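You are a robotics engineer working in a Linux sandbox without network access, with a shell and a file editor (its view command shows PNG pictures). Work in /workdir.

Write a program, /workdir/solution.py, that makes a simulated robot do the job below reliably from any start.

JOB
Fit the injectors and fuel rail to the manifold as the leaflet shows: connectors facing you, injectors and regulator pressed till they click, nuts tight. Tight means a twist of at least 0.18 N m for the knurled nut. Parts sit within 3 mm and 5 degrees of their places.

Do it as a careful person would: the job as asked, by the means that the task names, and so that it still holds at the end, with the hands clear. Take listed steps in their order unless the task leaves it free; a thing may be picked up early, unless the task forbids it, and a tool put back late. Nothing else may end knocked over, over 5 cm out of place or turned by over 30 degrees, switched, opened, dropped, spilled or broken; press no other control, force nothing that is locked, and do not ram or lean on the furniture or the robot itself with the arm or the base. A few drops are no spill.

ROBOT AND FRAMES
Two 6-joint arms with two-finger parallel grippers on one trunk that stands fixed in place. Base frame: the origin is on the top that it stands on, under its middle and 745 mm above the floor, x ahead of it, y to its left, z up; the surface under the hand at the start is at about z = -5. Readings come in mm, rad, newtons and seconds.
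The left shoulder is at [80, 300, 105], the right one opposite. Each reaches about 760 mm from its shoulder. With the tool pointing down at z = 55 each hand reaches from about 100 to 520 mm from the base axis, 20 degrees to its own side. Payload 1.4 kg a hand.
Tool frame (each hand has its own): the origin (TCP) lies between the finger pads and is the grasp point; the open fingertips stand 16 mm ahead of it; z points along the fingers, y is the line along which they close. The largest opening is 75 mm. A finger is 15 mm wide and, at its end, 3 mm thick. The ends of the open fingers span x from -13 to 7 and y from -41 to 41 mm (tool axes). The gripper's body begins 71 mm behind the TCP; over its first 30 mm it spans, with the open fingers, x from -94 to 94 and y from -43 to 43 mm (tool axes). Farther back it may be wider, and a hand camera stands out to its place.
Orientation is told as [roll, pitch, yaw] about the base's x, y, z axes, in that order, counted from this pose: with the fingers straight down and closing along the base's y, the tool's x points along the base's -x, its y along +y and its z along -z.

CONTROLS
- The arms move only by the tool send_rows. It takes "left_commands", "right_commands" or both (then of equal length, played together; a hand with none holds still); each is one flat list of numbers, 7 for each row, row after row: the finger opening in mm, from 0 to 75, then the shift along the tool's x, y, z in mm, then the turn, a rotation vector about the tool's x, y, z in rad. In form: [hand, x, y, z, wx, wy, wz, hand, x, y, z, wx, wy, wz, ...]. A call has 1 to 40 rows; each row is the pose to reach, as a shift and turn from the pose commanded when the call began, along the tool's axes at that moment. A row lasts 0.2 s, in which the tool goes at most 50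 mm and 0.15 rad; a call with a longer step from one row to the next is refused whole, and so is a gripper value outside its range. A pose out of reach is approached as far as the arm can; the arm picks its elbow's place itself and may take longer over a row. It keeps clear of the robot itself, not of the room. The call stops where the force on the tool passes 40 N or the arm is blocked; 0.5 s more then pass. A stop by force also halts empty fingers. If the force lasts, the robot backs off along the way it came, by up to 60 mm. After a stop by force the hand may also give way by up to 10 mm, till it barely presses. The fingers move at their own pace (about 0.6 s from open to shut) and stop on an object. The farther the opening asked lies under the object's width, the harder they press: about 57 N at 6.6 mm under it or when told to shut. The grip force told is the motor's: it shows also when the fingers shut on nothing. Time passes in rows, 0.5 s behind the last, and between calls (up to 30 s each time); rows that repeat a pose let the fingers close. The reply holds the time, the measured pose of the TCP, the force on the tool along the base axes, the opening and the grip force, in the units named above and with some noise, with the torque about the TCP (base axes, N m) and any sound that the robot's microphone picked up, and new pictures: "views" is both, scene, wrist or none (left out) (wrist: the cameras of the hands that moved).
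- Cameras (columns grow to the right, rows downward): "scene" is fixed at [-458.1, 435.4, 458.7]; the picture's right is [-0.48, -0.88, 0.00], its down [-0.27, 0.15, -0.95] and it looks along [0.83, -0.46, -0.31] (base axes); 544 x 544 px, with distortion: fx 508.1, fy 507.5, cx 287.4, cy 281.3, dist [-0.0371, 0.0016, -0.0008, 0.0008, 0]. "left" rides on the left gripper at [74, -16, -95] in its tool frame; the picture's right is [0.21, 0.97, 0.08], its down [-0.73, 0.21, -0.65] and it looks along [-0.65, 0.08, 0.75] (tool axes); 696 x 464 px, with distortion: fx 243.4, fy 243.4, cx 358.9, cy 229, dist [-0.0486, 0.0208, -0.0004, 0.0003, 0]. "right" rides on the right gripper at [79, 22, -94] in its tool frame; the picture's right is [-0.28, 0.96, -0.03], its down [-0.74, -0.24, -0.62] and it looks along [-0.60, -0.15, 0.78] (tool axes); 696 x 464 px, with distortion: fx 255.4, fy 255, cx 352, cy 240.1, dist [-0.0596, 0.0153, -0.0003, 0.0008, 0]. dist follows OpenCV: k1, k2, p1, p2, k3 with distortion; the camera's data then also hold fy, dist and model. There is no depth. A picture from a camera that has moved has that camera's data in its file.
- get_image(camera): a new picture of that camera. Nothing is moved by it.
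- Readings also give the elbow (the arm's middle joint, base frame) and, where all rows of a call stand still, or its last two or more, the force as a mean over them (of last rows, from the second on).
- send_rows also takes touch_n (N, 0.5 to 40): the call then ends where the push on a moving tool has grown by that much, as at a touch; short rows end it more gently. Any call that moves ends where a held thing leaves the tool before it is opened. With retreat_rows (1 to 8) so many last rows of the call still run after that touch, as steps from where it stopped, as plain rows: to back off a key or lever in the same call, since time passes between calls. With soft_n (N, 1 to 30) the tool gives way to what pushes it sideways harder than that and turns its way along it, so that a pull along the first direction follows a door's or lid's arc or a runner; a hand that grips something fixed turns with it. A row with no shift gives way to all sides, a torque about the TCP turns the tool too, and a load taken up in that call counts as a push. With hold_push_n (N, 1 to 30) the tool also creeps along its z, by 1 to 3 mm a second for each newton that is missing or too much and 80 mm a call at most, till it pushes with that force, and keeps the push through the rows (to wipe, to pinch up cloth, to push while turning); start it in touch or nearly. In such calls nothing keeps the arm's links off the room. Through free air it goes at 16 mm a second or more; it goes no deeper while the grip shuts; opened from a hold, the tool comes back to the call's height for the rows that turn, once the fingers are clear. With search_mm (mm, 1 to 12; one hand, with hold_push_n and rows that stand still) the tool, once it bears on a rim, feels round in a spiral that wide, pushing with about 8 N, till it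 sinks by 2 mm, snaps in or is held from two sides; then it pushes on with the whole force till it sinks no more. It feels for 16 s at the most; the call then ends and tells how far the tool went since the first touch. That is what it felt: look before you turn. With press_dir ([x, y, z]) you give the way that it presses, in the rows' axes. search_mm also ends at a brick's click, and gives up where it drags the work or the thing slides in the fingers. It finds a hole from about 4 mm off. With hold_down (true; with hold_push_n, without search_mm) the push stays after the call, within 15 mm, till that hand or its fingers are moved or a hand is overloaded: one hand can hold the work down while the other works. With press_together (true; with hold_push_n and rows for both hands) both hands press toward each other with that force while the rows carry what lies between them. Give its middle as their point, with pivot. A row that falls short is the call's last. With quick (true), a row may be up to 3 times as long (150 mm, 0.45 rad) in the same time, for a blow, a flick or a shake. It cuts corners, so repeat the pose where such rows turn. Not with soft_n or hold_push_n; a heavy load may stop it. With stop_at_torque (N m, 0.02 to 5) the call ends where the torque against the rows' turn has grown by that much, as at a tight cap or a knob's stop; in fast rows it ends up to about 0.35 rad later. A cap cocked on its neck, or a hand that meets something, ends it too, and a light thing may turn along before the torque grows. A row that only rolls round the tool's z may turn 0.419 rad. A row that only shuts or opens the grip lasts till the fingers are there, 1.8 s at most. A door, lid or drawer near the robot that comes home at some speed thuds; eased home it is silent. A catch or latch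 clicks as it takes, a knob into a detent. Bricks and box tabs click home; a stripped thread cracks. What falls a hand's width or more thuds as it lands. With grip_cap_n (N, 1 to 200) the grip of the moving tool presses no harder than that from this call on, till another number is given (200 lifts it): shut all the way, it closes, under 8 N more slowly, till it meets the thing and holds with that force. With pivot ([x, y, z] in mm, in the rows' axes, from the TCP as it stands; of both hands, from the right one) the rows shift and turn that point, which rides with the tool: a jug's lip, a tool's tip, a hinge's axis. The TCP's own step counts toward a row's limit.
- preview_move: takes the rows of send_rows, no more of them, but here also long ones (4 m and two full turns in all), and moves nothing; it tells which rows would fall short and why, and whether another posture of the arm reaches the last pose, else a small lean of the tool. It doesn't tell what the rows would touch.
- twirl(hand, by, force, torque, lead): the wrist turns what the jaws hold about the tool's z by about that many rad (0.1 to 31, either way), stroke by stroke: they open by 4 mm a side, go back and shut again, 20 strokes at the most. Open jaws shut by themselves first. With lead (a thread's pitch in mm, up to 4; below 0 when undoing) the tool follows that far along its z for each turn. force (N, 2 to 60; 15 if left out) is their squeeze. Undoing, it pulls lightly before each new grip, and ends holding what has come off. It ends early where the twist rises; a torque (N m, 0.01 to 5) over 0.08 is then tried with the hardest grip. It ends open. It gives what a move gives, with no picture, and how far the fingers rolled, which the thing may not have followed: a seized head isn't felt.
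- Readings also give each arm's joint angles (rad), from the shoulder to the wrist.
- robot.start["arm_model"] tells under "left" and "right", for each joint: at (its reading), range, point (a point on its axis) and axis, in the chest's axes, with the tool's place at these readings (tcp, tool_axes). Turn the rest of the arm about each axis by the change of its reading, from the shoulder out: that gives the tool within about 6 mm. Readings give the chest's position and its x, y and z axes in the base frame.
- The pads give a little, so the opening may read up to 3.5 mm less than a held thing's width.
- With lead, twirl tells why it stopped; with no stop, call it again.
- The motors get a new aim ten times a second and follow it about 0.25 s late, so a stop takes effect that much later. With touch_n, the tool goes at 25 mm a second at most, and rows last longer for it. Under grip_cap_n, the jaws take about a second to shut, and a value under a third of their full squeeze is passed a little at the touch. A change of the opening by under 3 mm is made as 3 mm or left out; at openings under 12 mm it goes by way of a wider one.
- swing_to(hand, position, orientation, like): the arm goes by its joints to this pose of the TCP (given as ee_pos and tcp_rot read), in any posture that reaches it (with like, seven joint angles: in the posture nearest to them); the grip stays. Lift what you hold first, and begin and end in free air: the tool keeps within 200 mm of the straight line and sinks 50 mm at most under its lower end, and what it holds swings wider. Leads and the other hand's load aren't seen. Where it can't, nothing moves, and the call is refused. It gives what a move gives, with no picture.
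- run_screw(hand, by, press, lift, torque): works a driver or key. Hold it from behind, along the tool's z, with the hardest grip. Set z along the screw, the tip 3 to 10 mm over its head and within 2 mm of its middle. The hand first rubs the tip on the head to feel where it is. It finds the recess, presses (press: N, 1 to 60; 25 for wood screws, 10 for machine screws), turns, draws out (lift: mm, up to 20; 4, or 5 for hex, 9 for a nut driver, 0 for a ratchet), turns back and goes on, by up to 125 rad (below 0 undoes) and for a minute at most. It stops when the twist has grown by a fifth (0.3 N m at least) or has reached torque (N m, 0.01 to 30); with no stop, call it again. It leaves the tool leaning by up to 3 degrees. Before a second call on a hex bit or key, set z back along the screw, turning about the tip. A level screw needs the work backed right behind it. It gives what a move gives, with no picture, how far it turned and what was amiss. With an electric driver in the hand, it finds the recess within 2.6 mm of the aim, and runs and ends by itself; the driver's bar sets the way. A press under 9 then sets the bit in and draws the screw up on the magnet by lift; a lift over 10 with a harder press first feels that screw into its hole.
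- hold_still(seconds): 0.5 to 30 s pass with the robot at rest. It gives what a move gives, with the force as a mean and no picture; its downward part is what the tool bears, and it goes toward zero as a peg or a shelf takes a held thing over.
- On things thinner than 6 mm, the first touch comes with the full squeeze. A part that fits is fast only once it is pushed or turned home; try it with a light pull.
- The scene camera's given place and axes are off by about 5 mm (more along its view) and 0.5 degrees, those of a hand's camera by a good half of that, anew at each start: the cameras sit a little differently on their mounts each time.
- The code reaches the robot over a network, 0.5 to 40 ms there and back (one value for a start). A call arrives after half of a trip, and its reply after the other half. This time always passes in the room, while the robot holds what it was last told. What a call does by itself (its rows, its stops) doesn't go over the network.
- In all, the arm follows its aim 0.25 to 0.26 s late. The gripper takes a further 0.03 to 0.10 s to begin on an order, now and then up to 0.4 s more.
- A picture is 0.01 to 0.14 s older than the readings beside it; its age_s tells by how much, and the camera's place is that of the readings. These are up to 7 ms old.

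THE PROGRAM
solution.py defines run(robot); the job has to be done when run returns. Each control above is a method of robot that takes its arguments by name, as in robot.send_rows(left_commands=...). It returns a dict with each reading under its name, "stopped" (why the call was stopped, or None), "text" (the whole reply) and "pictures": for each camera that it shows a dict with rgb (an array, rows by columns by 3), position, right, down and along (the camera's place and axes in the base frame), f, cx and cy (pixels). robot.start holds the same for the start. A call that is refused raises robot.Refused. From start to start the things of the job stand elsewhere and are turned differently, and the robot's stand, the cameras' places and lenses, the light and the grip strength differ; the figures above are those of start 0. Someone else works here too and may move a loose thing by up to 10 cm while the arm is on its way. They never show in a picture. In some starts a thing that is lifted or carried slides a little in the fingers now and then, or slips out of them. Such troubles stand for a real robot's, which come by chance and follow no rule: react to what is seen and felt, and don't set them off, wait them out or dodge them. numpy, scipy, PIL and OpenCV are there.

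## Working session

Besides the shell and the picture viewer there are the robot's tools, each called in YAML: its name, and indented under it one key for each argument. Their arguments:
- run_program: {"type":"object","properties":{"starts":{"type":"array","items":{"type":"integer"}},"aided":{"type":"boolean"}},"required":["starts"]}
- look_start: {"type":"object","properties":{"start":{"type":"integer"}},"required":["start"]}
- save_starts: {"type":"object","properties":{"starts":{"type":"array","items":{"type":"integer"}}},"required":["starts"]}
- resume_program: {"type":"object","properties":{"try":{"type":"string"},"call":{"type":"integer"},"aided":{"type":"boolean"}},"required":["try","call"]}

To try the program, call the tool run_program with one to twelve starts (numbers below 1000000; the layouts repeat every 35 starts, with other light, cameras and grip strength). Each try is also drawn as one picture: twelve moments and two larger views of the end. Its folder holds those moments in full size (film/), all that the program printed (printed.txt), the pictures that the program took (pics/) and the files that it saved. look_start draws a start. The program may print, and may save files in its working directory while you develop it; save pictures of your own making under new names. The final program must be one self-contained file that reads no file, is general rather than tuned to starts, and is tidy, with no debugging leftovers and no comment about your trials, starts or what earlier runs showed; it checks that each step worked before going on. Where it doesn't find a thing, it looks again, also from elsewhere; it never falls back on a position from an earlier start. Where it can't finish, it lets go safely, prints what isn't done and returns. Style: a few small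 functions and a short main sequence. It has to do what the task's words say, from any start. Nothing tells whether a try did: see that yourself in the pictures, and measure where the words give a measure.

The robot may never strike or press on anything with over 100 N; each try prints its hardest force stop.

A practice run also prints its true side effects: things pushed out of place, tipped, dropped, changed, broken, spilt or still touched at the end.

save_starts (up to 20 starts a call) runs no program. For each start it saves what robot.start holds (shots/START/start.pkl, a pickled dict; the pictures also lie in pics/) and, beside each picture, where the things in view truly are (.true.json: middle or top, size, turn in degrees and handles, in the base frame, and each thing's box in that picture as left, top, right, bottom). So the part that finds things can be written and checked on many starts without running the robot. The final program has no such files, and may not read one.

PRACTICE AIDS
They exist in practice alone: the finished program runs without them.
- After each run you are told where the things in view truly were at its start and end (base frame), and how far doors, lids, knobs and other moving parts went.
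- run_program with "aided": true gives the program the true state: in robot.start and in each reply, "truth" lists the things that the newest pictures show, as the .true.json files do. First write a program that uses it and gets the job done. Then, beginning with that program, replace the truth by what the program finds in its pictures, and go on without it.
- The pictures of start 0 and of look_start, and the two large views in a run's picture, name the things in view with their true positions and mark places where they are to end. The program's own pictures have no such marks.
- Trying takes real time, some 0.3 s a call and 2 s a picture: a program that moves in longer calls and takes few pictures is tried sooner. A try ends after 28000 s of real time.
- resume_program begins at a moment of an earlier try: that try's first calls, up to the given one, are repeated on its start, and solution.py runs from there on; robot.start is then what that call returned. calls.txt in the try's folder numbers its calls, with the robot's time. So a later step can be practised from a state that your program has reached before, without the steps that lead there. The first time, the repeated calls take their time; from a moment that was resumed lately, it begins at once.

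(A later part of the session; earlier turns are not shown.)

```bash
cd /workdir && cat src/h_find.py src/i_move.py
```

```text
# ---------------------------------------------------------------- finding things

def bench_grid(z, step=2.0, near=None):
    """Points at height z over the whole bench, or round one place."""
    x, y = ((44, 740), (-640, 640)) if near is None else near[:2, None] + [-150, 150]
    return np.stack(np.meshgrid(np.arange(*x, step), np.arange(*y, step), [z], indexing="ij"), -1)[:, :, 0]


def plan_view(pictures, layer, points, steep=3):
    """The mean of a layer of the pictures at the points; views from close above count most."""
    total, weights = 0, 1e-9
    for picture in pictures:
        away = norm(points - picture.eye)
        weight = picture.read(picture.unhidden, points) * np.maximum((picture.eye[2] - points[..., 2]) / away, 0.05) ** steep * (250 / away) ** 2
        total, weights = total + weight * picture.read(layer(picture), points), weights + weight
    return (total / (weights + 0.01)).astype(np.float32)


def summits(values, points, count, apart=5):
    """The points at which the values have their highest local maxima."""
    tops = np.argwhere(values >= cv2.dilate(values, np.ones((2 * apart + 1,) * 2)))
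    tops = tops[np.argsort(-values[tuple(tops.T)])[:count]]
    return points[tuple(tops.T)]


def best_views(pictures, t, points, count, screens=()):
    """The pictures that show most of the points (in t's frame) from nearest."""
    points, merits = apply(t, points), []
    for picture in pictures:
        shown = picture.shows(points)
        for screen in screens:
            shown &= ~screen.hides(picture.eye, points)
        merits.append((shown / np.maximum(norm(points - picture.eye), 150)).sum())
    return [pictures[k] for k in np.argsort(merits)[::-1][:count] if merits[k] > 0]


def holes(pictures, z, count):
    """The places at height z that look most like dark holes in something light."""
    grid = bench_grid(z)
    light = plan_view(pictures, lambda picture: picture.lab[..., 0].copy(), grid)
    depth = cv2.GaussianBlur(cv2.morphologyEx(light, cv2.MORPH_CLOSE, np.ones((1, 9))), (0, 0), 0.8)
    depth = np.minimum(depth, cv2.GaussianBlur(cv2.morphologyEx(light, cv2.MORPH_CLOSE, np.ones((9, 1))), (0, 0), 0.8))
    return summits(depth - cv2.GaussianBlur(light, (0, 0), 0.8), grid, count)


def facing(left, right, z):
    """An upright pose midway between two points, with y toward the first."""
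    y = unit(left - right)
    return pose([*(left + right)[:2] / 2, z], np.c_[np.cross(y, Z), y, Z])


def find_manifold(pictures):
    """The manifold's pose and the scale of all parts."""
    spots, guesses = holes(pictures, BLOCK_HEIGHT - 2, 40), []
    for left, right in itertools.permutations(spots, 2):
        for i, j in itertools.combinations(range(4), 2):
            scale = norm(left - right) / (PORTS[i][1] - PORTS[j][1])
            if abs(scale - 1) < 0.13 and unit(left - right)[1] > 0.3:
                t = facing(left, right, scale * BLOCK_HEIGHT) @ pose([0, -scale * (PORTS[i][1] + PORTS[j][1]) / 2, 0])
                miss = norm(apply(t, np.c_[PORTS, [-2] * 4] * scale)[:, None] - spots).min(1)
                guesses.append((np.minimum(miss, 6).sum(), t, scale))
    found = []
    for _, t, scale in sorted(guesses, key=lambda guess: guess[0]):
        if len(found) < 25 and all(abs(t - other).max() > 5 and support < 0.39 for other, support, _ in found):
            views = best_views(pictures, t, np.c_[PORTS, [0] * 4], 8)
            twists = np.c_[leeway(t, [2, 2, 1.5], [0.002, 0.002, 0.015]), [0, 0, 0, 0, 0, 0, 0.015]]
            t, support, growth = fit(MANIFOLD.moved(scale=scale), t, views, twists, tries=40)
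            found.append((t, support, scale * growth))
    return max(found, key=lambda one: one[1], default=(None, 0, 1))


def find_rail(pictures, shape, scale, screens):
    spots, found = holes(pictures, 10.5 * scale, 40), []
    for left, right in itertools.permutations(spots, 2):
        if abs(norm(left - right) - 152 * scale) < 4:
            t = facing(left, right, 0) @ pose([-26 * scale, 0, 0])
            views = best_views(pictures, t, np.c_[PORTS, [30] * 4], 6, screens)
            found.append(fit(shape, t, views, leeway(t, [2, 2, 2], [0.01, 0.04, 0.015]), screens, tries=24)[:2])
    return sorted(found, key=lambda one: -one[1])


def balance_colours(arms, pictures, manifold, scale):
    """Sets each camera's gains so that the block's top looks grey."""
    spots = apply(manifold, scale * np.array([[x, y, 0] for x in (-15, 5, 33) for y in (-140, -100, -55, 0, 55, 100, 140)]))
    for arm in arms:
        seen = [p.read(p.rgb, spots[p.shows(spots) & (unit(p.eye - spots)[:, 2] > 0.5)].reshape(1, -1, 3))[0]
                for p in pictures if p.arm is arm and (p.shows(spots) & (unit(p.eye - spots)[:, 2] > 0.5)).any()]
        grey = np.median(np.vstack(seen), axis=0)
        arm.gains = (grey.mean() / grey).astype(np.float32)


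def robust_fit(terms, values, scales):
    """Linear coefficients that heed the values less the farther they lie off, and how much each was heeded."""
    trust = np.ones(len(values))
    for scale in np.geomspace(*scales, 20):
        coefficients = np.linalg.lstsq(terms * trust[:, None], values * trust, rcond=None)[0]
        trust = 1 / (1 + ((values - terms @ coefficients) / scale) ** 2)
    return coefficients, trust


def find_leaflet(points, manifold):
    """The easel behind the manifold, from the points seen on its face."""
    frame = pose(manifold[:3, 3] * [1, 1, 0], manifold[:3, :3])
    points = apply(inverse(frame), points)
    points = points[(abs(points - [260, 0, 190]) < [160, 450, 140]).all(1)]
    if len(points) < 40:
        return Shape()
    face, trust = robust_fit(np.c_[points[:, 1:], np.ones(len(points))], points[:, 0], (30, 2))
    sides = np.percentile(points[trust > 0.5, 1], [0.3, 99.7]) + [-28, 28]
    return hull(*[[face @ [y, z, 1] + behind, y, z] for y in sides for z, behind in ((0, -6), (0, 215), (295, -6), (295, 40))]).moved(frame)


def find_neighbours(pictures):
    """Walls a little beyond the bench's sides, where other things stand."""
    def blueness(picture):
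        rgb = np.log(cv2.blur(picture.rgb * picture.arm.gains, (5, 5)) + 8)
        return rgb[..., 2] - rgb[..., 0]

    grid = bench_grid(0, 6.0)[15:]
    blue = plan_view(pictures, blueness, grid)
    bench = cv2.morphologyEx(np.uint8(blue > 0.45 * np.median(blue[:30, 40:-40])), cv2.MORPH_OPEN, np.ones((5, 5)))
    rows, walls = bench.any(1), Shape()
    for side in (-1, 1):
        ends = np.where(bench, side * grid[..., 1], 0).max(1)[rows]
        (slope, y), _ = robust_fit(np.c_[grid[rows, 0, 0], np.ones(len(ends))], ends, (60, 6))
        walls += hull(*[[x, side * (slope * x + y + out), z] for x in (140, 900) for out in (12, 400) for z in (0, 295)])
    return walls


def ramp(values, low, high):
    return np.clip((values - low) / (high - low), 0, 1)


@functools.lru_cache(maxsize=150)
def tint_layer(picture, tint):
    """The logarithm of how well each pixel has the tint."""
    rgb = cv2.GaussianBlur(picture.rgb * picture.arm.gains / 255, (0, 0), 0.8)
    light, red, yellow = cv2.split(cv2.cvtColor(np.minimum(rgb, 1), cv2.COLOR_RGB2Lab))
    if tint == "green":
        share = ramp(-red, 10, 18) * ramp(yellow, -2, 6) * ramp(yellow - red, 16, 28)
    elif tint == "dark":
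        share = ramp(rgb[..., 2] / np.median(rgb[..., 2][picture.unhidden > 0]), 0.9, 0.6)
    else:
        share = ramp(yellow + red / 2, 4, 14) * ramp(red, -18, -10)
        share = np.maximum(share, ramp(picture.lab[..., 0], 85, 95)) if tint == "brass" else share
    return np.log(0.08 + 0.92 * share) - np.log(0.08)


def tint_at(pictures, tint, points, steep=0):
    """From 0 to 1: whether all the pictures show the tint at the points."""
    return np.maximum(np.exp(plan_view(pictures, lambda picture: tint_layer(picture, tint), points, steep)) - 1, 0) * 0.08 / 0.92


class Kind:
    """A kind of thing: its shape, the tint of some of its solids, and the ways in which it rests on the bench."""

    def __init__(self, name, count, shape, tint, support, tilts, tinted=slice(None), round_=False, lookalikes=()):
        self.name, self.count, self.shape, self.tint, self.support, self.round = name, count, shape, tint, support, round_
        self.skin, self.lookalikes = shape.skin(2.5), lookalikes
        self.radius = norm(self.skin - (self.skin.min(0) + self.skin.max(0)) / 2).max()
        coloured = Shape(shape.solids[tinted])
        spots = np.random.default_rng(0).uniform(self.skin.min(0) - 8, self.skin.max(0) + 8, (4000, 3))
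        depth = coloured.distance(spots)
        self.inside, self.outside = spots[depth < -1][:40], spots[(depth > 3) & (depth < 7)][:40]
        self.middle, self.outmost = spots[depth < 0].mean(0), spots[np.argsort(norm(spots[:, :2]) * (depth < -1.5))[-12:]]
        self.girth = norm((self.inside - self.middle)[:, :2]).mean()
        self.rests = [pose([0, 0, -(self.skin @ axes[2]).min()], axes) for axes in spin(np.reshape(tilts, (-1, 3)))]

    def leeway(self, t, shift, tumbled):
        """Twists by which a resting or tumbled thing may be off a guess."""
        swing, middle = min(0.06, 1.6 / self.radius) * shift, apply(t, [self.middle])[0]
        twists = leeway(t, [shift, shift, shift if tumbled else 1], [swing if tumbled else 0.015] * 2 + [swing], middle)
        return np.c_[twists, leeway(t, 0, [0, 0, 0.08 * shift], axes=t[:3, :3])] if self.name == "injector" else twists

    def likeness(self, poses, pictures):
        """How well the tint fills the thing at each pose, less how far it spills over."""
        share = tint_at(pictures, self.tint, apply(poses, np.vstack([self.inside, self.outside])))
        return share[:, :len(self.inside)].mean(1) - 0.8 * share[:, len(self.inside):].mean(1)


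def make_kinds(scale):
    upright, lying = [0, 0, 0], [np.pi / 2, 0, 0]
    stands = [Kind(name, 1, box(-np.array(size) * scale / 2, np.array(size) * scale / 2), "warm", 0.6, [upright, lying])
              for name, size in STAND_SIZES.items()]
    kinds = [Kind("rail", 1, RAIL.moved(scale=scale), None, 0.42, upright),
             Kind("seal", 4, SEAL.moved(scale=scale), "green", 0.6, upright, round_=True),
             *stands,
             Kind("injector", 4, INJECTOR.moved(scale=scale), "warm", 0.42, [lying, np.negative(lying)], slice(2, None),
                  lookalikes=pose(axes=about(Z, np.radians(np.arange(20, 360, 20))))),
             Kind("regulator", 1, REGULATOR.moved(scale=scale), "brass", 0.33, [1.82, 0, 0], slice(1, None), round_=True),
             Kind("nut", 2, NUT.moved(scale=scale), "brass", 0.58, upright, slice(1), round_=True,
                  lookalikes=[pose(15 * scale * Z, DOWN)]),
             Kind("spacer", 2, SPACER.moved(scale=scale), "dark", 0.45, upright, round_=True)]
    return {kind.name: kind for kind in kinds}


def guess_poses(kind, spot, pictures, tumbled, rng):
    """A few different poses near a spot that suit the tints in the pictures."""
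    poses = pose(axes=about(Z, rng.uniform(-np.pi, np.pi, 900))) @ np.array(kind.rests)[rng.integers(len(kind.rests), size=900)]
    free = np.array([1, 1, 0, 0, 0, 1.0])
    if tumbled:
        poses, free = pose(axes=Rotation.random(2500, random_state=rng).as_matrix()), np.ones(6)
    middles = poses @ pose(kind.middle)
    middles[:, :3, 3] += (spot + rng.normal(size=(len(poses), 3)) * (1 + kind.radius / 10) - middles[:, :3, 3]) * free[:3]
    likeness, chosen = kind.likeness(middles @ pose(-kind.middle), pictures), []
    for k in np.argsort(-likeness)[:600 if kind.round else 200]:
        turns = [middles[k, :3, :3].T @ other[:3, :3] for other in chosen]
        if len(chosen) < (12 if tumbled or kind.round else 5) and all(turn[2, 2] < 0.92 if kind.round else np.trace(turn) < 2.7 for turn in turns):
            chosen.append(middles[k])
    middles = np.array(chosen)
    for size in (1, 0.7, 0.5, 0.3):
        twists = rng.normal(size=(50, len(middles), 6)) * np.repeat([4, 0 if kind.round else min(0.25, 6 / kind.radius)], 3) * free * size
        twists[0] = 0
        tried = nudge(middles, twists)
        likeness = kind.likeness((tried @ pose(-kind.middle)).reshape(-1, 4, 4), pictures).reshape(50, -1)
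        middles = tried[likeness.argmax(0), np.arange(len(middles))]
    return (middles @ pose(-kind.middle))[likeness.max(0) > max(0.7 * likeness.max(), 0.3)]


def tinted_spots(kind, pictures, solid, tumbled, near):
    """Places outside the known things where the kind's tint stands out, the likeliest first."""
    levels = {tuple(np.percentile(apply(rest, kind.inside)[:, 2], [20, 50, 80]).round()) for rest in kind.rests}
    spots = []
    for heights in [(z - 6, z + 6) for z in range(16, 60 if near is None else 115, 14)] if tumbled else levels:
        grid = bench_grid(np.mean(heights), 4.0, near)
        share = np.prod([tint_at(pictures, kind.tint, grid * [1, 1, 0] + z * Z, steep=2) for z in heights], axis=0)
        share = np.float32(share ** (1 / len(heights)) * (solid.gap(grid, 6) > 5))
        share = cv2.GaussianBlur(share, (0, 0), kind.girth / 7) - 0.6 * cv2.GaussianBlur(share, (0, 0), kind.girth / 2.5)
        spots += list(summits(share, np.dstack([grid, share]), 40, 3))
    spots.sort(key=lambda spot: -spot[3])
    return [spot[:3] for k, spot in enumerate(spots)
            if spot[3] > max(0.04, 0.2 * spots[0][3]) and all(norm(spot - other) > 9 for other in spots[:k])]


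def merit(kind, t, support, pictures):
    """About 1 for a true sighting, and under 0.6 for a false one."""
    return support / kind.support * (min(1, kind.likeness(t[None], pictures)[0] / 0.55) if kind.tint else 1)


def right_way_round(kind, t, support, pictures, screens, tumbled):
    """Of a fitted pose and those that look much like it, the best. Returns its merit and the pose."""
    fits = [(t, 1.06 * support)] + [fit(kind.shape, t @ other, pictures, kind.leeway(t @ other, 2, tumbled), screens, 24, 8)[:2]
                                    for other in kind.lookalikes]
    if len(fits) > 1:
        poses, supports = map(np.array, zip(*fits))
        sunk = apply(poses, kind.skin)[..., 2].min(1) < -4.5
        t, support = fits[np.argmax(supports * (0.6 + 0.4 * tint_at(pictures, kind.tint, apply(poses, kind.outmost)).mean(1) - 0.2 * sunk))]
    return merit(kind, t, support, pictures), t


def sightings(kind, pictures, screens, wanted, least, tumbled=False, near=None):
    """Poses of up to so many things of a kind that have the least merit and are apart from the screens."""
    solid, found, rng, effort = sum(screens, Shape()), [], np.random.default_rng(int(100 * least)), 0
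    for spot in tinted_spots(kind, pictures, solid, tumbled, near):
        if len(found) == wanted or effort > 70 or solid.gap(spot, 6) < 5:
            continue
        views, fits = best_views(pictures, pose(spot), 12 * circle(4), 7, screens), [(0, None, 0)]
        for t in guess_poses(kind, spot, views, tumbled, rng) if views else []:
            t, support, _ = fit(kind.shape, t, views, kind.leeway(t, 2.5, tumbled), screens, 24, 6)
            effort += 1
            if solid.gap(apply(t, kind.skin), 1).min() > -5:
                fits.append((merit(kind, t, support, views), t, support))
        worth, t, support = max(fits, key=lambda one: one[0])
        if worth > 0.8 * least:
            worth, t = right_way_round(kind, t, support, views, screens, tumbled)
        if worth > .45: log('  ', kind.name, spot, '%.2f' % worth)  # DBG
        if worth > least:
            found.append(t)
            solid += kind.shape.moved(t)
    return found


# ---------------------------------------------------------------- keeping clear

LEVERS = np.array([400, 450, 400, 230, 180, 130])


@functools.lru_cache(maxsize=None)
def hand_balls(opening):
    """Points on the gripper, each with the room that it needs."""
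    coarse, fine = FINGER.skin(9), FINGER.skin(3)
    finger = np.vstack([fine[fine[:, 2] > -10], coarse[coarse[:, 2] <= -10]]) + [0, opening / 2, 0]
    points = np.vstack([finger, finger * [1, -1, 1], PALM.skin(14)])
    return np.c_[points, np.clip(0.05 * (norm(points - 16 * Z) - 20), 0, 5)]


def balls(arm, q, opening, load=np.zeros((0, 3))):
    """Centres and radii of balls that cover a load, the hand, its camera and, last, the arm."""
    tool, joints, axes = arm.links(q)
    camera = np.c_[np.linspace([-20, 0, -125], apply(arm.mount, [-12 * Z])[0], 5), [10, 10, 10, 12, 20]]
    hand = np.vstack([np.c_[load, np.zeros(len(load))], hand_balls(round(opening)), camera])
    shoulder, elbow, wrist, centre = np.moveaxis(joints[..., 1:5, :], -2, 0)
    links = [centre - 58 * arm.side * axes[..., 4, :], wrist, 0.75 * wrist + 0.25 * elbow, 0.45 * wrist + 0.55 * elbow,
             elbow, 0.7 * elbow + 0.3 * shoulder]
    centres = np.concatenate([apply(tool, hand[:, :3]), np.stack(links, -2)], -2)
    return apply(arm.trim @ arm.foot, centres), np.r_[hand[:, 3], 40, 40, 42, 50, 60, 42]


def arm_shape(arm, q):
    """The room that an arm takes up, with some to spare."""
    centres, radii = balls(arm, q, arm.width)
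    ball = np.vstack([circle(8), 0.6 * circle(4) + 0.9 * Z, 0.6 * circle(4) - 0.9 * Z])
    shape = fingers(round(arm.width)) + PALM + (arm.part.kind.shape.moved(arm.grip) if arm.part else Shape())
    return shape.moved(arm.tool_at(q)) + Shape([centre + 1.25 * radius * ball for centre, radius in zip(centres[-11:], radii[-11:])])


def clearance(arm, q, opening, solid, load=np.zeros((0, 3)), most=25):
    """For each posture, how far the arm stays from the solid and from its own upper arm, and how far above the bench."""
    centres, radii = balls(arm, q, opening, load)
    gaps = np.concatenate([solid.gap(centres[:, :-11], most + 5), solid.gap(centres[:, -11:], most + 60)], 1) - radii
    shoulder, elbow = np.moveaxis(arm.links(q)[1][:, 1:3, None], 1, 0)
    ahead, way = centres[:, -7::-12] - shoulder, unit(elbow - shoulder)
    own = norm(ahead - np.clip((ahead * way).sum(-1), 0, UPPER_ARM)[..., None] * way) - 62
    return np.minimum(gaps.min(1), own.min(1)), (centres[..., 2] - radii).min(1)


def route(arm, goal, opening, solid, load):
    """Postures by which the arm gets to a goal, keeping the more clear the farther it is from both ends."""
    ends = np.array([arm.joints, goal])
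    if np.isnan(goal).any():
        raise Mishap("a pose is out of reach")
    end_gaps, end_heights = clearance(arm, ends, opening, solid, load)

    def free(q):
        away = np.maximum(norm((q[:, None] - ends) * LEVERS) - 50, 0)
        gaps, heights = clearance(arm, q, opening, solid, load)
        return ((gaps >= np.minimum(22, (np.minimum(0.7 * end_gaps - 0.5, np.minimum(end_gaps - 0.5, 10)) + 0.12 * away).min(1)))
                & (heights >= np.minimum(85, (end_heights - 8 + 0.25 * away).min(1))))

    centres = np.vstack([ends, ends.mean(0)])
    rises = np.zeros((3, 6))
    rises[:, 1:3] = np.linalg.pinv(arm.jacobian(centres, arm.forward(centres)[:, :3, 3])[:, :3, 1:3], rcond=0.08)[..., 2]
    for spread in (0.0004, 0.0015, 0.003):
        nodes = (centres + RANDOM.uniform(20, 260, (25, 3, 1)) * (rises + spread * RANDOM.normal(size=(25, 3, 6)))).reshape(-1, 6)
        nodes = arm.true_joints(np.clip(np.vstack([nodes, PARK]), *(arm.limits + [0.03, -0.03]).T), 0)
        nodes = np.vstack([ends, nodes[free(nodes)]])
        lengths, tested = norm((nodes[:, None] - nodes) * LEVERS) + 60, set()
        while len(tested) < 150 and (before := dijkstra(lengths, indices=0, return_predecessors=True)[1])[1] >= 0:
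            path = [1]
            while path[0]:
                path.insert(0, before[path[0]])
            for a, b in set(itertools.pairwise(path)) - tested:
                tested.add((a, b))
                if not free(np.linspace(nodes[a], nodes[b], int(lengths[a, b] / 16))).all():
                    lengths[a, b] = lengths[b, a] = 0
                    break
            else:
                return nodes[path[1:]]
    raise Mishap(f"the {arm.name} arm finds no free way")


def viewpoint(arm, points, landmarks, solid, screen, other_eyes):
    """A posture from which the arm's camera sees the points well, and the landmarks too, from another side than other eyes."""
    middle, count = points.mean(0), 30000
    ways = unit(RANDOM.normal(size=(count, 3)) * [1, 1, 0.6] + 0.9 * Z)
    distances = RANDOM.uniform(150, 300, count) + 0.3 * norm(points - middle).max()
    right = unit(np.cross(ways, RANDOM.normal(size=(count, 3))))
    axes = np.stack([right, np.cross(right, ways), -ways], -1) @ spin(RANDOM.normal(size=(count, 3)) * [0.12, 0.25, 0] - 0.3 * X)
    cameras = pose(middle + distances[:, None] * ways, axes)
    q, seen = arm.joints_for(cameras @ inverse(arm.mount)), apply(inverse(cameras), np.vstack([middle, landmarks]))
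    outside = ramp((abs(seen[..., :2] / np.maximum(seen[..., 2:], 1) + [0, 0.15]) / [1.3, 0.7]).max(-1), 0.65, 1)
    costs = distances / 120 + norm((q - arm.joints) * LEVERS) / 1200 + 2 * outside[:, 0] + 2 * outside[:, 1:].mean(1) ** 2
    for eye in other_eyes:
        costs += 2 * (ways @ unit(eye - middle)) ** 2
    order = np.flatnonzero((arm.margin(q) > 0.05) & (ways[:, 2] > 0.3))
    order = order[np.argsort(costs[order])]
    for batch in np.array_split(order[:3000], 10):
        gaps, heights = clearance(arm, q[batch], arm.width, solid) if len(batch) else (0, 0)
        batch = batch[(gaps >= 25) & (heights > 50)][:60] if len(batch) else batch
        if len(batch):
            eyes = middle + distances[batch, None] * ways[batch]
            hidden = [screen.hides(eye, np.vstack([points, points + 12 * unit(points - middle)])).mean() for eye in eyes]
            return q[batch[np.argmin(costs[batch] + 5 * np.array(hidden))]]
    return np.full(6, np.nan)
```

```bash
cd /workdir && cat src/j_bench.py src/k_grip.py
```

```text
# ---------------------------------------------------------------- what stands where

class Thing:
    def __init__(self, kind, t):
        self.kind, self.pose, self.fitted, self.fast, self.mishaps = kind, t, False, False, 0

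    @property
    def shape(self):
        return self.kind.shape.moved(self.pose)

    @property
    def middle(self):
        return apply(self.pose, [self.kind.middle])[0]


class Bench:
    """The arms, and all that is known of the things round them."""

    def __init__(self, arms):
        pictures = survey(arms)
        points = calibrate(arms, pictures)
        self.arms, self.things, self.latest = arms, [], None
        self.manifold, support, self.scale = find_manifold(pictures)
        if support < 0.3:
            raise Mishap("the manifold was not found")
        balance_colours(arms, pictures, self.manifold, self.scale)
        self.kinds, self.block = make_kinds(self.scale), MANIFOLD.moved(scale=self.scale)
        self.fixed = [self.block.moved(self.manifold), find_leaflet(points, self.manifold), find_neighbours(pictures), TRUNK]
        self.take_stock(pictures)
        for p in pictures: keep(p, 'cal')  # DBG

    def site(self, at, z):
        """The pose at a place of the manifold's drawing."""
        return self.manifold @ pose(self.scale * np.array([*at, z]))

    def other(self, arm):
        return self.arms[arm is self.arms[0]]

    def screens(self, *but):
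        held = [arm.part for arm in self.arms]
        return self.fixed + [thing.shape for thing in self.things if thing not in [*but, *held]]

    def solid(self, arm, *but):
        """All that an arm has to keep clear of."""
        return sum(self.screens(*but), arm_shape(self.other(arm), self.other(arm).joints))

    def take_stock(self, pictures, near=None):
        """Looks for the things that are missing: first for clear sightings, then for fainter and tumbled ones."""
        for least, tumbled in (0.8, False), (0.7, False), (0.68, True), (0.6, False), (0.58, True):
            for kind in self.kinds.values():
                wanted = kind.count - sum(thing.kind is kind for thing in self.things)
                if wanted and kind.name == "rail":
                    self.things += [Thing(kind, t) for t, support in find_rail(pictures, kind.shape, self.scale, self.screens())[:1]
                                    if support > least * kind.support]
                elif wanted:
                    self.things += [Thing(kind, t) for t in sightings(kind, pictures, self.screens(), wanted, least, tumbled, near)]
        tint_layer.cache_clear()
        log('stock', *[f'{t.kind.name}{t.middle.round()}' for t in self.things])  # DBG

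    def travel(self, arm, goal, opening=None):
        """Takes an arm and its load to a posture, round whatever is in the way."""
        arm.trim, arm.bias = np.eye(4), arm.bias * bool(arm.part)
        if not arm.aim_known:
            arm.recall_aim()
        load = apply(arm.grip, arm.part.kind.shape.skin(7)) if arm.part else np.zeros((0, 3))
        postures = route(arm, goal, arm.width, self.solid(arm), load)
        log('  travel', arm.name, len(postures), goal)  # DBG
        arm.glide(arm.motors_for(postures) + arm.bias, speed=30 if arm.part else 40, rest=1)
        if opening and abs(opening - arm.width) > 2:
            arm.play([arm.aim], opening)

    def park(self, arm):
        """Takes an arm out of the way; if the other one bars that and is empty, it goes first."""
        for mover in (arm, self.other(arm), arm):
            if norm((arm.aim - PARK) * LEVERS) > 30 and not mover.part:
                with contextlib.suppress(Mishap):
                    self.travel(mover, mover.true_joints(PARK, 0))

    def approach(self, arm, tool, lift, opening=None):
        """Takes a hand to so far above a pose, leaning outward if it has to."""
        self.park(self.other(arm))
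        self.latest = arm, arm.joints_for(tool)
        postures = arm.joints_for(shifted(tool, lift * Z) @ pose(axes=about(Y, np.linspace(0, -0.5, 11))))
        self.travel(arm, postures[np.argmax(arm.margin(postures) > 0.01)], opening)

    def view(self, arms, points, but=(), other_eyes=()):
        """Has the arms in turn take pictures of the points, each from another side, as far as they can."""
        pictures = []
        for arm in arms:
            goal = viewpoint(arm, points, apply(self.manifold, self.scale * np.c_[PORTS + STUDS, [0] * 6]), self.solid(arm),
                             self.solid(arm, *but), [*other_eyes, *(p.eye for p in pictures)])
            with contextlib.suppress(Mishap):
                self.travel(arm, goal)
                pictures.append(arm.look())
        return pictures

    def register(self, picture):
        """Corrects a picture's pose, and for now its arm's, by where it shows the manifold."""
        other = self.other(picture.arm)
        rails = [thing for thing in self.things if thing.fitted and thing.kind.name == "rail"]
        shape = sum((rail.kind.shape.moved(pose(RAIL_HEIGHT * self.scale * Z)) for rail in rails), self.block)
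        screens = self.screens(*rails)[len(self.fixed):] + [arm_shape(other, other.joints)]
        twists = leeway(self.manifold, 1.5, 0.005, picture.tool[:3, 3])
        seen, support, _ = fit(shape, self.manifold, [picture], twists, screens, 60, 12)
        log('    register', picture.arm.name, '%.2f' % support, twist_between(picture.tool, self.manifold @ inverse(seen) @ picture.tool) * [1, 1, 1, 1e3, 1e3, 1e3])  # DBG
        if support > 0.25:
            picture.arm.trim = self.manifold @ inverse(seen) @ picture.arm.trim
            picture.locate()
        return picture

    def refit(self, thing, pictures, shift=2.0, tumbled=False):
        """Brings a thing's pose up to date, and tells whether the pictures show it near there."""
        screens = self.screens(thing)
        t, support, _ = fit(thing.kind.shape, thing.pose, pictures, thing.kind.leeway(thing.pose, shift, tumbled), screens, 40, 12)
        worth, t = right_way_round(thing.kind, t, support, pictures, screens, tumbled)
        log('    refit', thing.kind.name, '%.2f %.2f' % (support, worth), twist_between(thing.pose, t) * [1, 1, 1, 57, 57, 57])  # DBG
        snap('refit', thing.kind, t, pictures, screens)  # DBG
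        if worth > 0.45:
            thing.pose = t
        return worth > 0.45

    def search(self, place):
        """Looks round a place from several sides for things that are missing."""
        for arm in self.arms:
            self.park(arm)
        arm = min(self.arms, key=lambda arm: norm(arm.base - place))
        pictures = self.view([arm] * 4, place * [1, 1, 0] + 10 * Z + 100 * circle(12))
        if pictures:
            self.take_stock(pictures, place)

    def loose(self, name):
        """The things of a kind that are not fitted yet; if none is known, the whole bench is searched."""
        for x, y in [*itertools.product((400, 200, 570), (100, -100, 300, -300, 470, -470))] * 2:
            things = [thing for thing in self.things if thing.kind.name == name and not thing.fitted]
            if things:
                return things
            self.search(np.array([x, y, 0.0]))
        raise Mishap(f"no {name} was found")


# ---------------------------------------------------------------- taking and carrying

# The point gripped, how far ahead of the TCP it lies, the width there, how much wider the fingers open, and a cost.
Hold = collections.namedtuple("Hold", "point depth width spare cost axes", defaults=[np.eye(3)])
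MAKESHIFT = 3
HOLDS = {"seal": [Hold(5.5 * Z, 16, 20, 12, 0), Hold(5.5 * Z, 16, 20, 6, 1), Hold(7.5 * Z, 16, 20, 8, 2), Hold(5 * Z, 13, 20, 6, MAKESHIFT)],
         "spacer": [Hold(54 * Z, 8, 18.8, 12, 0)] + [Hold(z * Z, 13, 18.8, 6, MAKESHIFT) for z in (10, 33, 57)],
         "injector": [Hold(78 * Z, 11, 12, 12, 0), Hold(28 * Z, 11, 19, 12, 0.7),
                      Hold((-17.5, 0, 52.4), 11, 12, 9, MAKESHIFT, about(Y, -np.pi / 2))]
         + [Hold(z * Z, 13.5, width, 6, MAKESHIFT + abs(z - 45) / 50) for z, width in ((10, 9.6), (26, 19), (39, 20), (76, 12))],
         "nut": [Hold(6 * Z, 16, 25.6, 12, 0), Hold(9.5 * Z, 13, 25.6, 6, 2)],
         "regulator": [Hold(37.5 * Z, 9, 31.4, 12, 0), Hold(41 * Z, 10, 31.4, 12, 0.3), Hold(27 * Z, 6, 40, 12, 1.5),
                       Hold(37.5 * Z, 13, 31.4, 6, MAKESHIFT)],
         "rail": [Hold((0, y, 23), 8, 17.6, 12, abs(y + 10) / 30) for y in (-10, 15, -35)]
         + [Hold((0, y, 23), 13, 17.6, 6, MAKESHIFT + abs(y + 10) / 30) for y in (-10, 25, -45)]}
SQUEEZE = {"seal": 7, "spacer": 35, "injector": 45, "nut": 25, "regulator": 45, "rail": 200}
PITCHES, YAWS, HOVER = np.radians(np.arange(-135, 136, 7.5)), np.radians(np.arange(0, 360, 7.5)), 40


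class Grips:
    """All the tool poses, in a thing's own frame, in which the fingers may close on it: by hold, pitch and yaw."""

    def __init__(self, kind, scale):
        points, depths, widths, spares, costs, axes = map(np.array, zip(*HOLDS[kind.name]))
        turns = pose(axes=about(Z, YAWS) @ about(Y, PITCHES[:, None]) @ DOWN)
        self.tools = pose(scale * points, axes)[:, None, None] @ turns @ pose(-depths[:, None] * Z - 0.5 * X)[:, None, None]
        self.widths, self.openings, self.proper = scale * widths, scale * widths + spares, costs[:, None, None] < MAKESHIFT

        def gaps(openings, rises):
            return np.array([[kind.shape.gap(apply(shifted(row, np.outer(rises, Z)[:, None]), hand_balls(round(opening))[:, :3]), 2).min((0, 2))
                              for row in tools] for tools, opening in zip(self.tools, openings)])
        flat = kind.name in ("seal", "nut", "rail")
        self.costs = np.where(gaps(self.widths + 1.5, [0]) > 0, costs[:, None, None] + (3 if flat else 0.4) * PITCHES[:, None] ** 2, np.inf)
        self.frees = gaps(self.widths + 12, [10, 20, 35]) > 1


grips_for = functools.lru_cache(maxsize=None)(Grips)


def tool_costs(arm, tools, width, opening, solid, lift, wanted=True):
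    """How awkward it is to come down to each tool pose from so far above; infinite where it can't be done."""
    result = np.full(tools.shape[:-2], np.inf)
    wanted = wanted & (apply(tools, np.vstack((fingers(round(opening)) + PALM).solids))[..., 2].min(-1) > -0.5)
    q = arm.joints_for(shifted(tools[wanted], np.outer([0, 0.2, 0.55, 1], lift * Z)[:, None]))
    margins = arm.margin(q).min(0)
    costs = np.where(margins > 0.025, 4 * np.maximum(0.2 - margins, 0) + 2.5 * np.maximum(0.85 - q[0, :, 2], 0)
                     + 2 * np.maximum(q[0, :, 2] + q[0, :, 3] / 2 - 2.8, 0)
                     + sum(np.exp(-(norm((q[0] - bad) * LEVERS) / 120) ** 2) for bad in arm.shunned), np.inf)
    for level, opening in [(q[0], width + 2), *((level, opening) for level in q)]:
        left = np.flatnonzero(np.isfinite(costs))
        for batch in (left[first:first + 200] for first in range(0, len(left), 200)):
            gaps, heights = clearance(arm, level[batch], opening, solid, most=6)
            costs[batch] += np.where((gaps > 0.6) & (heights > -0.6), 0.04 * np.maximum(6 - gaps, 0) ** 2, np.inf)
    result[wanted] = costs
    return result


def yaw_costs(kind, exact):
    """The cost of putting a thing down turned about its axis, by yaw at taking and yaw at putting."""
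    turns = abs((YAWS - YAWS[:, None] + np.pi) % (2 * np.pi) - np.pi)
    return 0 * turns if kind.round else np.where(turns < 0.01, 0, np.inf) if exact else 0.3 * turns


class Transfer:
    """The ways in which one arm can take a thing from where it lies."""

    def __init__(self, bench, arm, thing, start, anyhow=False):
        self.arm, self.kind, self.grips = arm, thing.kind, grips_for(thing.kind, bench.scale)
        other = bench.other(arm)
        self.solid = sum(bench.screens(thing), arm_shape(other, other.true_joints(PARK, 0)))
        self.taking = self.costs(start, HOVER, np.isfinite(self.grips.costs) & (self.grips.proper | anyhow)) + self.grips.costs

    def costs(self, t, lift, wanted):
        tools = t @ self.grips.tools
        wanted = wanted & (abs(tools[..., 2, 1]) < 0.45)
        return 4 * abs(tools[..., 2, 1]) + [tool_costs(self.arm, tools[k], width, self.grips.openings[k], self.solid, lift, wanted[k])
                                            for k, width in enumerate(self.grips.widths)]

    def to(self, place, lift, final):
        """The cheapest way to a place: cost, arm, number of the hold, tool in the thing's frame, and the thing's pose there."""
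        turning = yaw_costs(self.kind, exact=self.kind.name == "rail" or not final)
        taking = np.where((self.grips.frees | (place[2, 2] < 0.9)) & (self.grips.proper | (not final)), self.taking, np.inf)[..., None] + turning
        putting = self.costs(shifted(place, 3 * final * Z), lift - 3 * final, np.isfinite(taking.min(-2)))
        total = taking + (2 * (putting + self.grips.costs) if final else putting)[..., None, :]
        hold, pitch, taken, put = np.unravel_index(total.argmin(), total.shape)
        tools = self.grips.tools[hold, pitch]
        return total.min(), self.arm, hold, tools[taken], place @ tools[put] @ inverse(tools[taken])


def cheapest(transfers, place, lift, final):
    return min((transfer.to(place, lift, final) for transfer in transfers), key=lambda way: way[0])


def free_places(bench, thing):
    """Resting poses on the bench with room round them, the roomiest and handiest first."""
    spots = RANDOM.uniform([150, -420, 0], [420, 420, 0], (600, 3))
    rests = np.array(thing.kind.rests)[RANDOM.integers(len(thing.kind.rests), size=600)]
    places = pose(spots, about(Z, RANDOM.uniform(-np.pi, np.pi, 600))) @ rests
    room = sum(bench.screens(thing), Shape()).gap(apply(places, thing.kind.shape.skin(10)), 50).min(1)
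    return places[[k for k in np.argsort(abs(spots[:, 1]) / 12 - room) if room[k] > 12]]


def plan(bench, thing, place, lift):
    """A way to the place or, failing that, to a spot on the bench from which there is one. Tells which it is."""
    transfers = [Transfer(bench, arm, thing, thing.pose, anyhow=True) for arm in bench.arms]
    best = cheapest(transfers, place, lift, True) if place is not None else (np.inf,)
    least, direct, tried = best[0] - 1.2, True, 0
    for spot in free_places(bench, thing)[:60] if least > min(transfer.taking.min() for transfer in transfers) + 2.5 else []:
        there = cheapest(transfers, spot, HOVER, False)
        if there[0] < least:
            on = [Transfer(bench, arm, thing, there[4]) for arm in bench.arms] if place is not None else []
            cost, tried = there[0] + (min(cheapest(on, place, lift, True)[0], 20) if on else 0), tried + 1
            if cost < least:
                least, best, direct = cost, there, False
            if tried >= (6 if least < 20 else 20):
                break
    if np.isinf(best[0]):
        raise Hemmed(f"no hand can take the {thing.kind.name}")
    log('plan', thing.kind.name, thing.middle, 'direct' if direct else 'relay', '%.2f' % best[0], best[1].name, 'hold', best[2], 'pitch %.0f' % np.degrees(np.arctan2(best[3][2, 0], -best[3][2, 2])), best[4][:3, 3])  # DBG
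    return direct, *best[1:]


def take(bench, arm, thing, hold, tool):
    """Looks at a thing from just above it, grips it and lifts it."""
    grips, expected = grips_for(thing.kind, bench.scale), thing.pose
    bench.approach(arm, thing.pose @ tool, HOVER, grips.openings[hold])
    if not bench.refit(thing, [arm.look()]):
        raise Moved(f"the {thing.kind.name} is gone")
    if norm((thing.pose @ tool - expected @ tool)[:3, 3]) > 5:
        raise Mishap(f"the {thing.kind.name} has shifted")
    arm.settle(shifted(thing.pose @ tool, 32 * Z), 2, tries=2)
    arm.settle(shifted(thing.pose @ tool, 14 * Z), 1.5)
    arm.settle(thing.pose @ tool, 1.2, tries=3, speed=5)
    arm.set_jaws(0, SQUEEZE[thing.kind.name])
    log('  grip', thing.kind.name, 'width', arm.width, 'of %.1f' % grips.widths[hold], arm.reply[arm.name + '_finger_force'], 'off', (inverse(thing.pose @ tool) @ arm.tool)[:3, 3])  # DBG
    if not (-9 if thing.kind.name == "seal" else -4.5) < arm.width - grips.widths[hold] < 3:
        arm.set_jaws(grips.openings[hold])
        arm.rise(HOVER)
        raise Mishap(f"the fingers missed the {thing.kind.name}")
    slid = (inverse(arm.tool) @ thing.pose @ tool)[:3, 3] * [1, 0, 1]
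    arm.part, thing.fast = thing, False
    arm.grip = arm.first_grip = shifted(inverse(tool), slid)
    arm.rise(HOVER)


def let_go(arm):
    arm.part.pose, arm.part = arm.held, None
    arm.trace(arm.tool)
    arm.set_jaws(arm.width + 13)
    arm.bias = np.zeros(6)
    arm.rise(60)


def sight(bench, arm):
    """Measures with both cameras how a thing that is held over the manifold sits in the hand."""
    kind, pictures = arm.part.kind, [bench.register(hand.look()) for hand in bench.arms]
    screens = bench.screens() + [(fingers(round(arm.width)) + PALM + PALM.moved(pose([-3, 0, 6]))).moved(arm.tool)]
    first, pads, across, fits = arm.tool @ arm.first_grip, apply(arm.tool, [10 * Z])[0], arm.first_grip[1] * [1, 1, 1, 0], []
    squash = np.eye(4) - np.outer(across, across) * (1 - (arm.width + 1) / (20 * bench.scale) if kind.name == "seal" else 0)
    for slide, tries, worth in (2.5, 60, 1), (6, 200, 0.75):
        twists = leeway(first, [slide, 0.5, slide], [0.012, 0.025 * slide, 0.012], pads, arm.tool[:3, :3])
        t, support, _ = fit(kind.shape, first @ squash, pictures, twists, screens, tries, 7 + 2 * slide)
        fits.append((worth * support, t @ np.linalg.inv(squash)))
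        if support > 0.8 * kind.support:
            break
    support, t = max(fits, key=lambda one: one[0])
    log('    sight', kind.name, '%.2f' % support, len(fits), (twist_between(arm.held, t).reshape(2, 3) @ arm.tool[:3, :3] * [[1], [57]]).ravel())  # DBG
    snap('sight', kind, t @ squash, pictures, screens)  # DBG
    if support > 0.4 * kind.support:
        arm.grip = inverse(arm.tool) @ t


def put_down(bench, arm, place):
    thing, tool = arm.part, place @ inverse(arm.grip)
    bench.approach(arm, tool, HOVER)
    arm.settle(shifted(tool, 8 * Z), 2)
    arm.trace(shifted(tool, -1.5 * Z), speed=3)
    let_go(arm)
    thing.pose = place


def bring(bench, thing, place, lift):
    """Carries a thing to so far above a place, by way of the bench if need be. Returns the arm and the pose to reach."""
    for _ in range(4):
        direct, arm, hold, tool, goal = plan(bench, thing, place, lift)
        take(bench, arm, thing, hold, tool)
        if direct:
            bench.approach(arm, goal @ tool, lift)
            return arm, goal
        put_down(bench, arm, goal)
    raise Mishap(f"the {thing.kind.name} can't be brought to its place")


def set_aside(bench, thing):
    _, arm, hold, tool, goal = plan(bench, thing, None, HOVER)
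    take(bench, arm, thing, hold, tool)
    put_down(bench, arm, goal)
```

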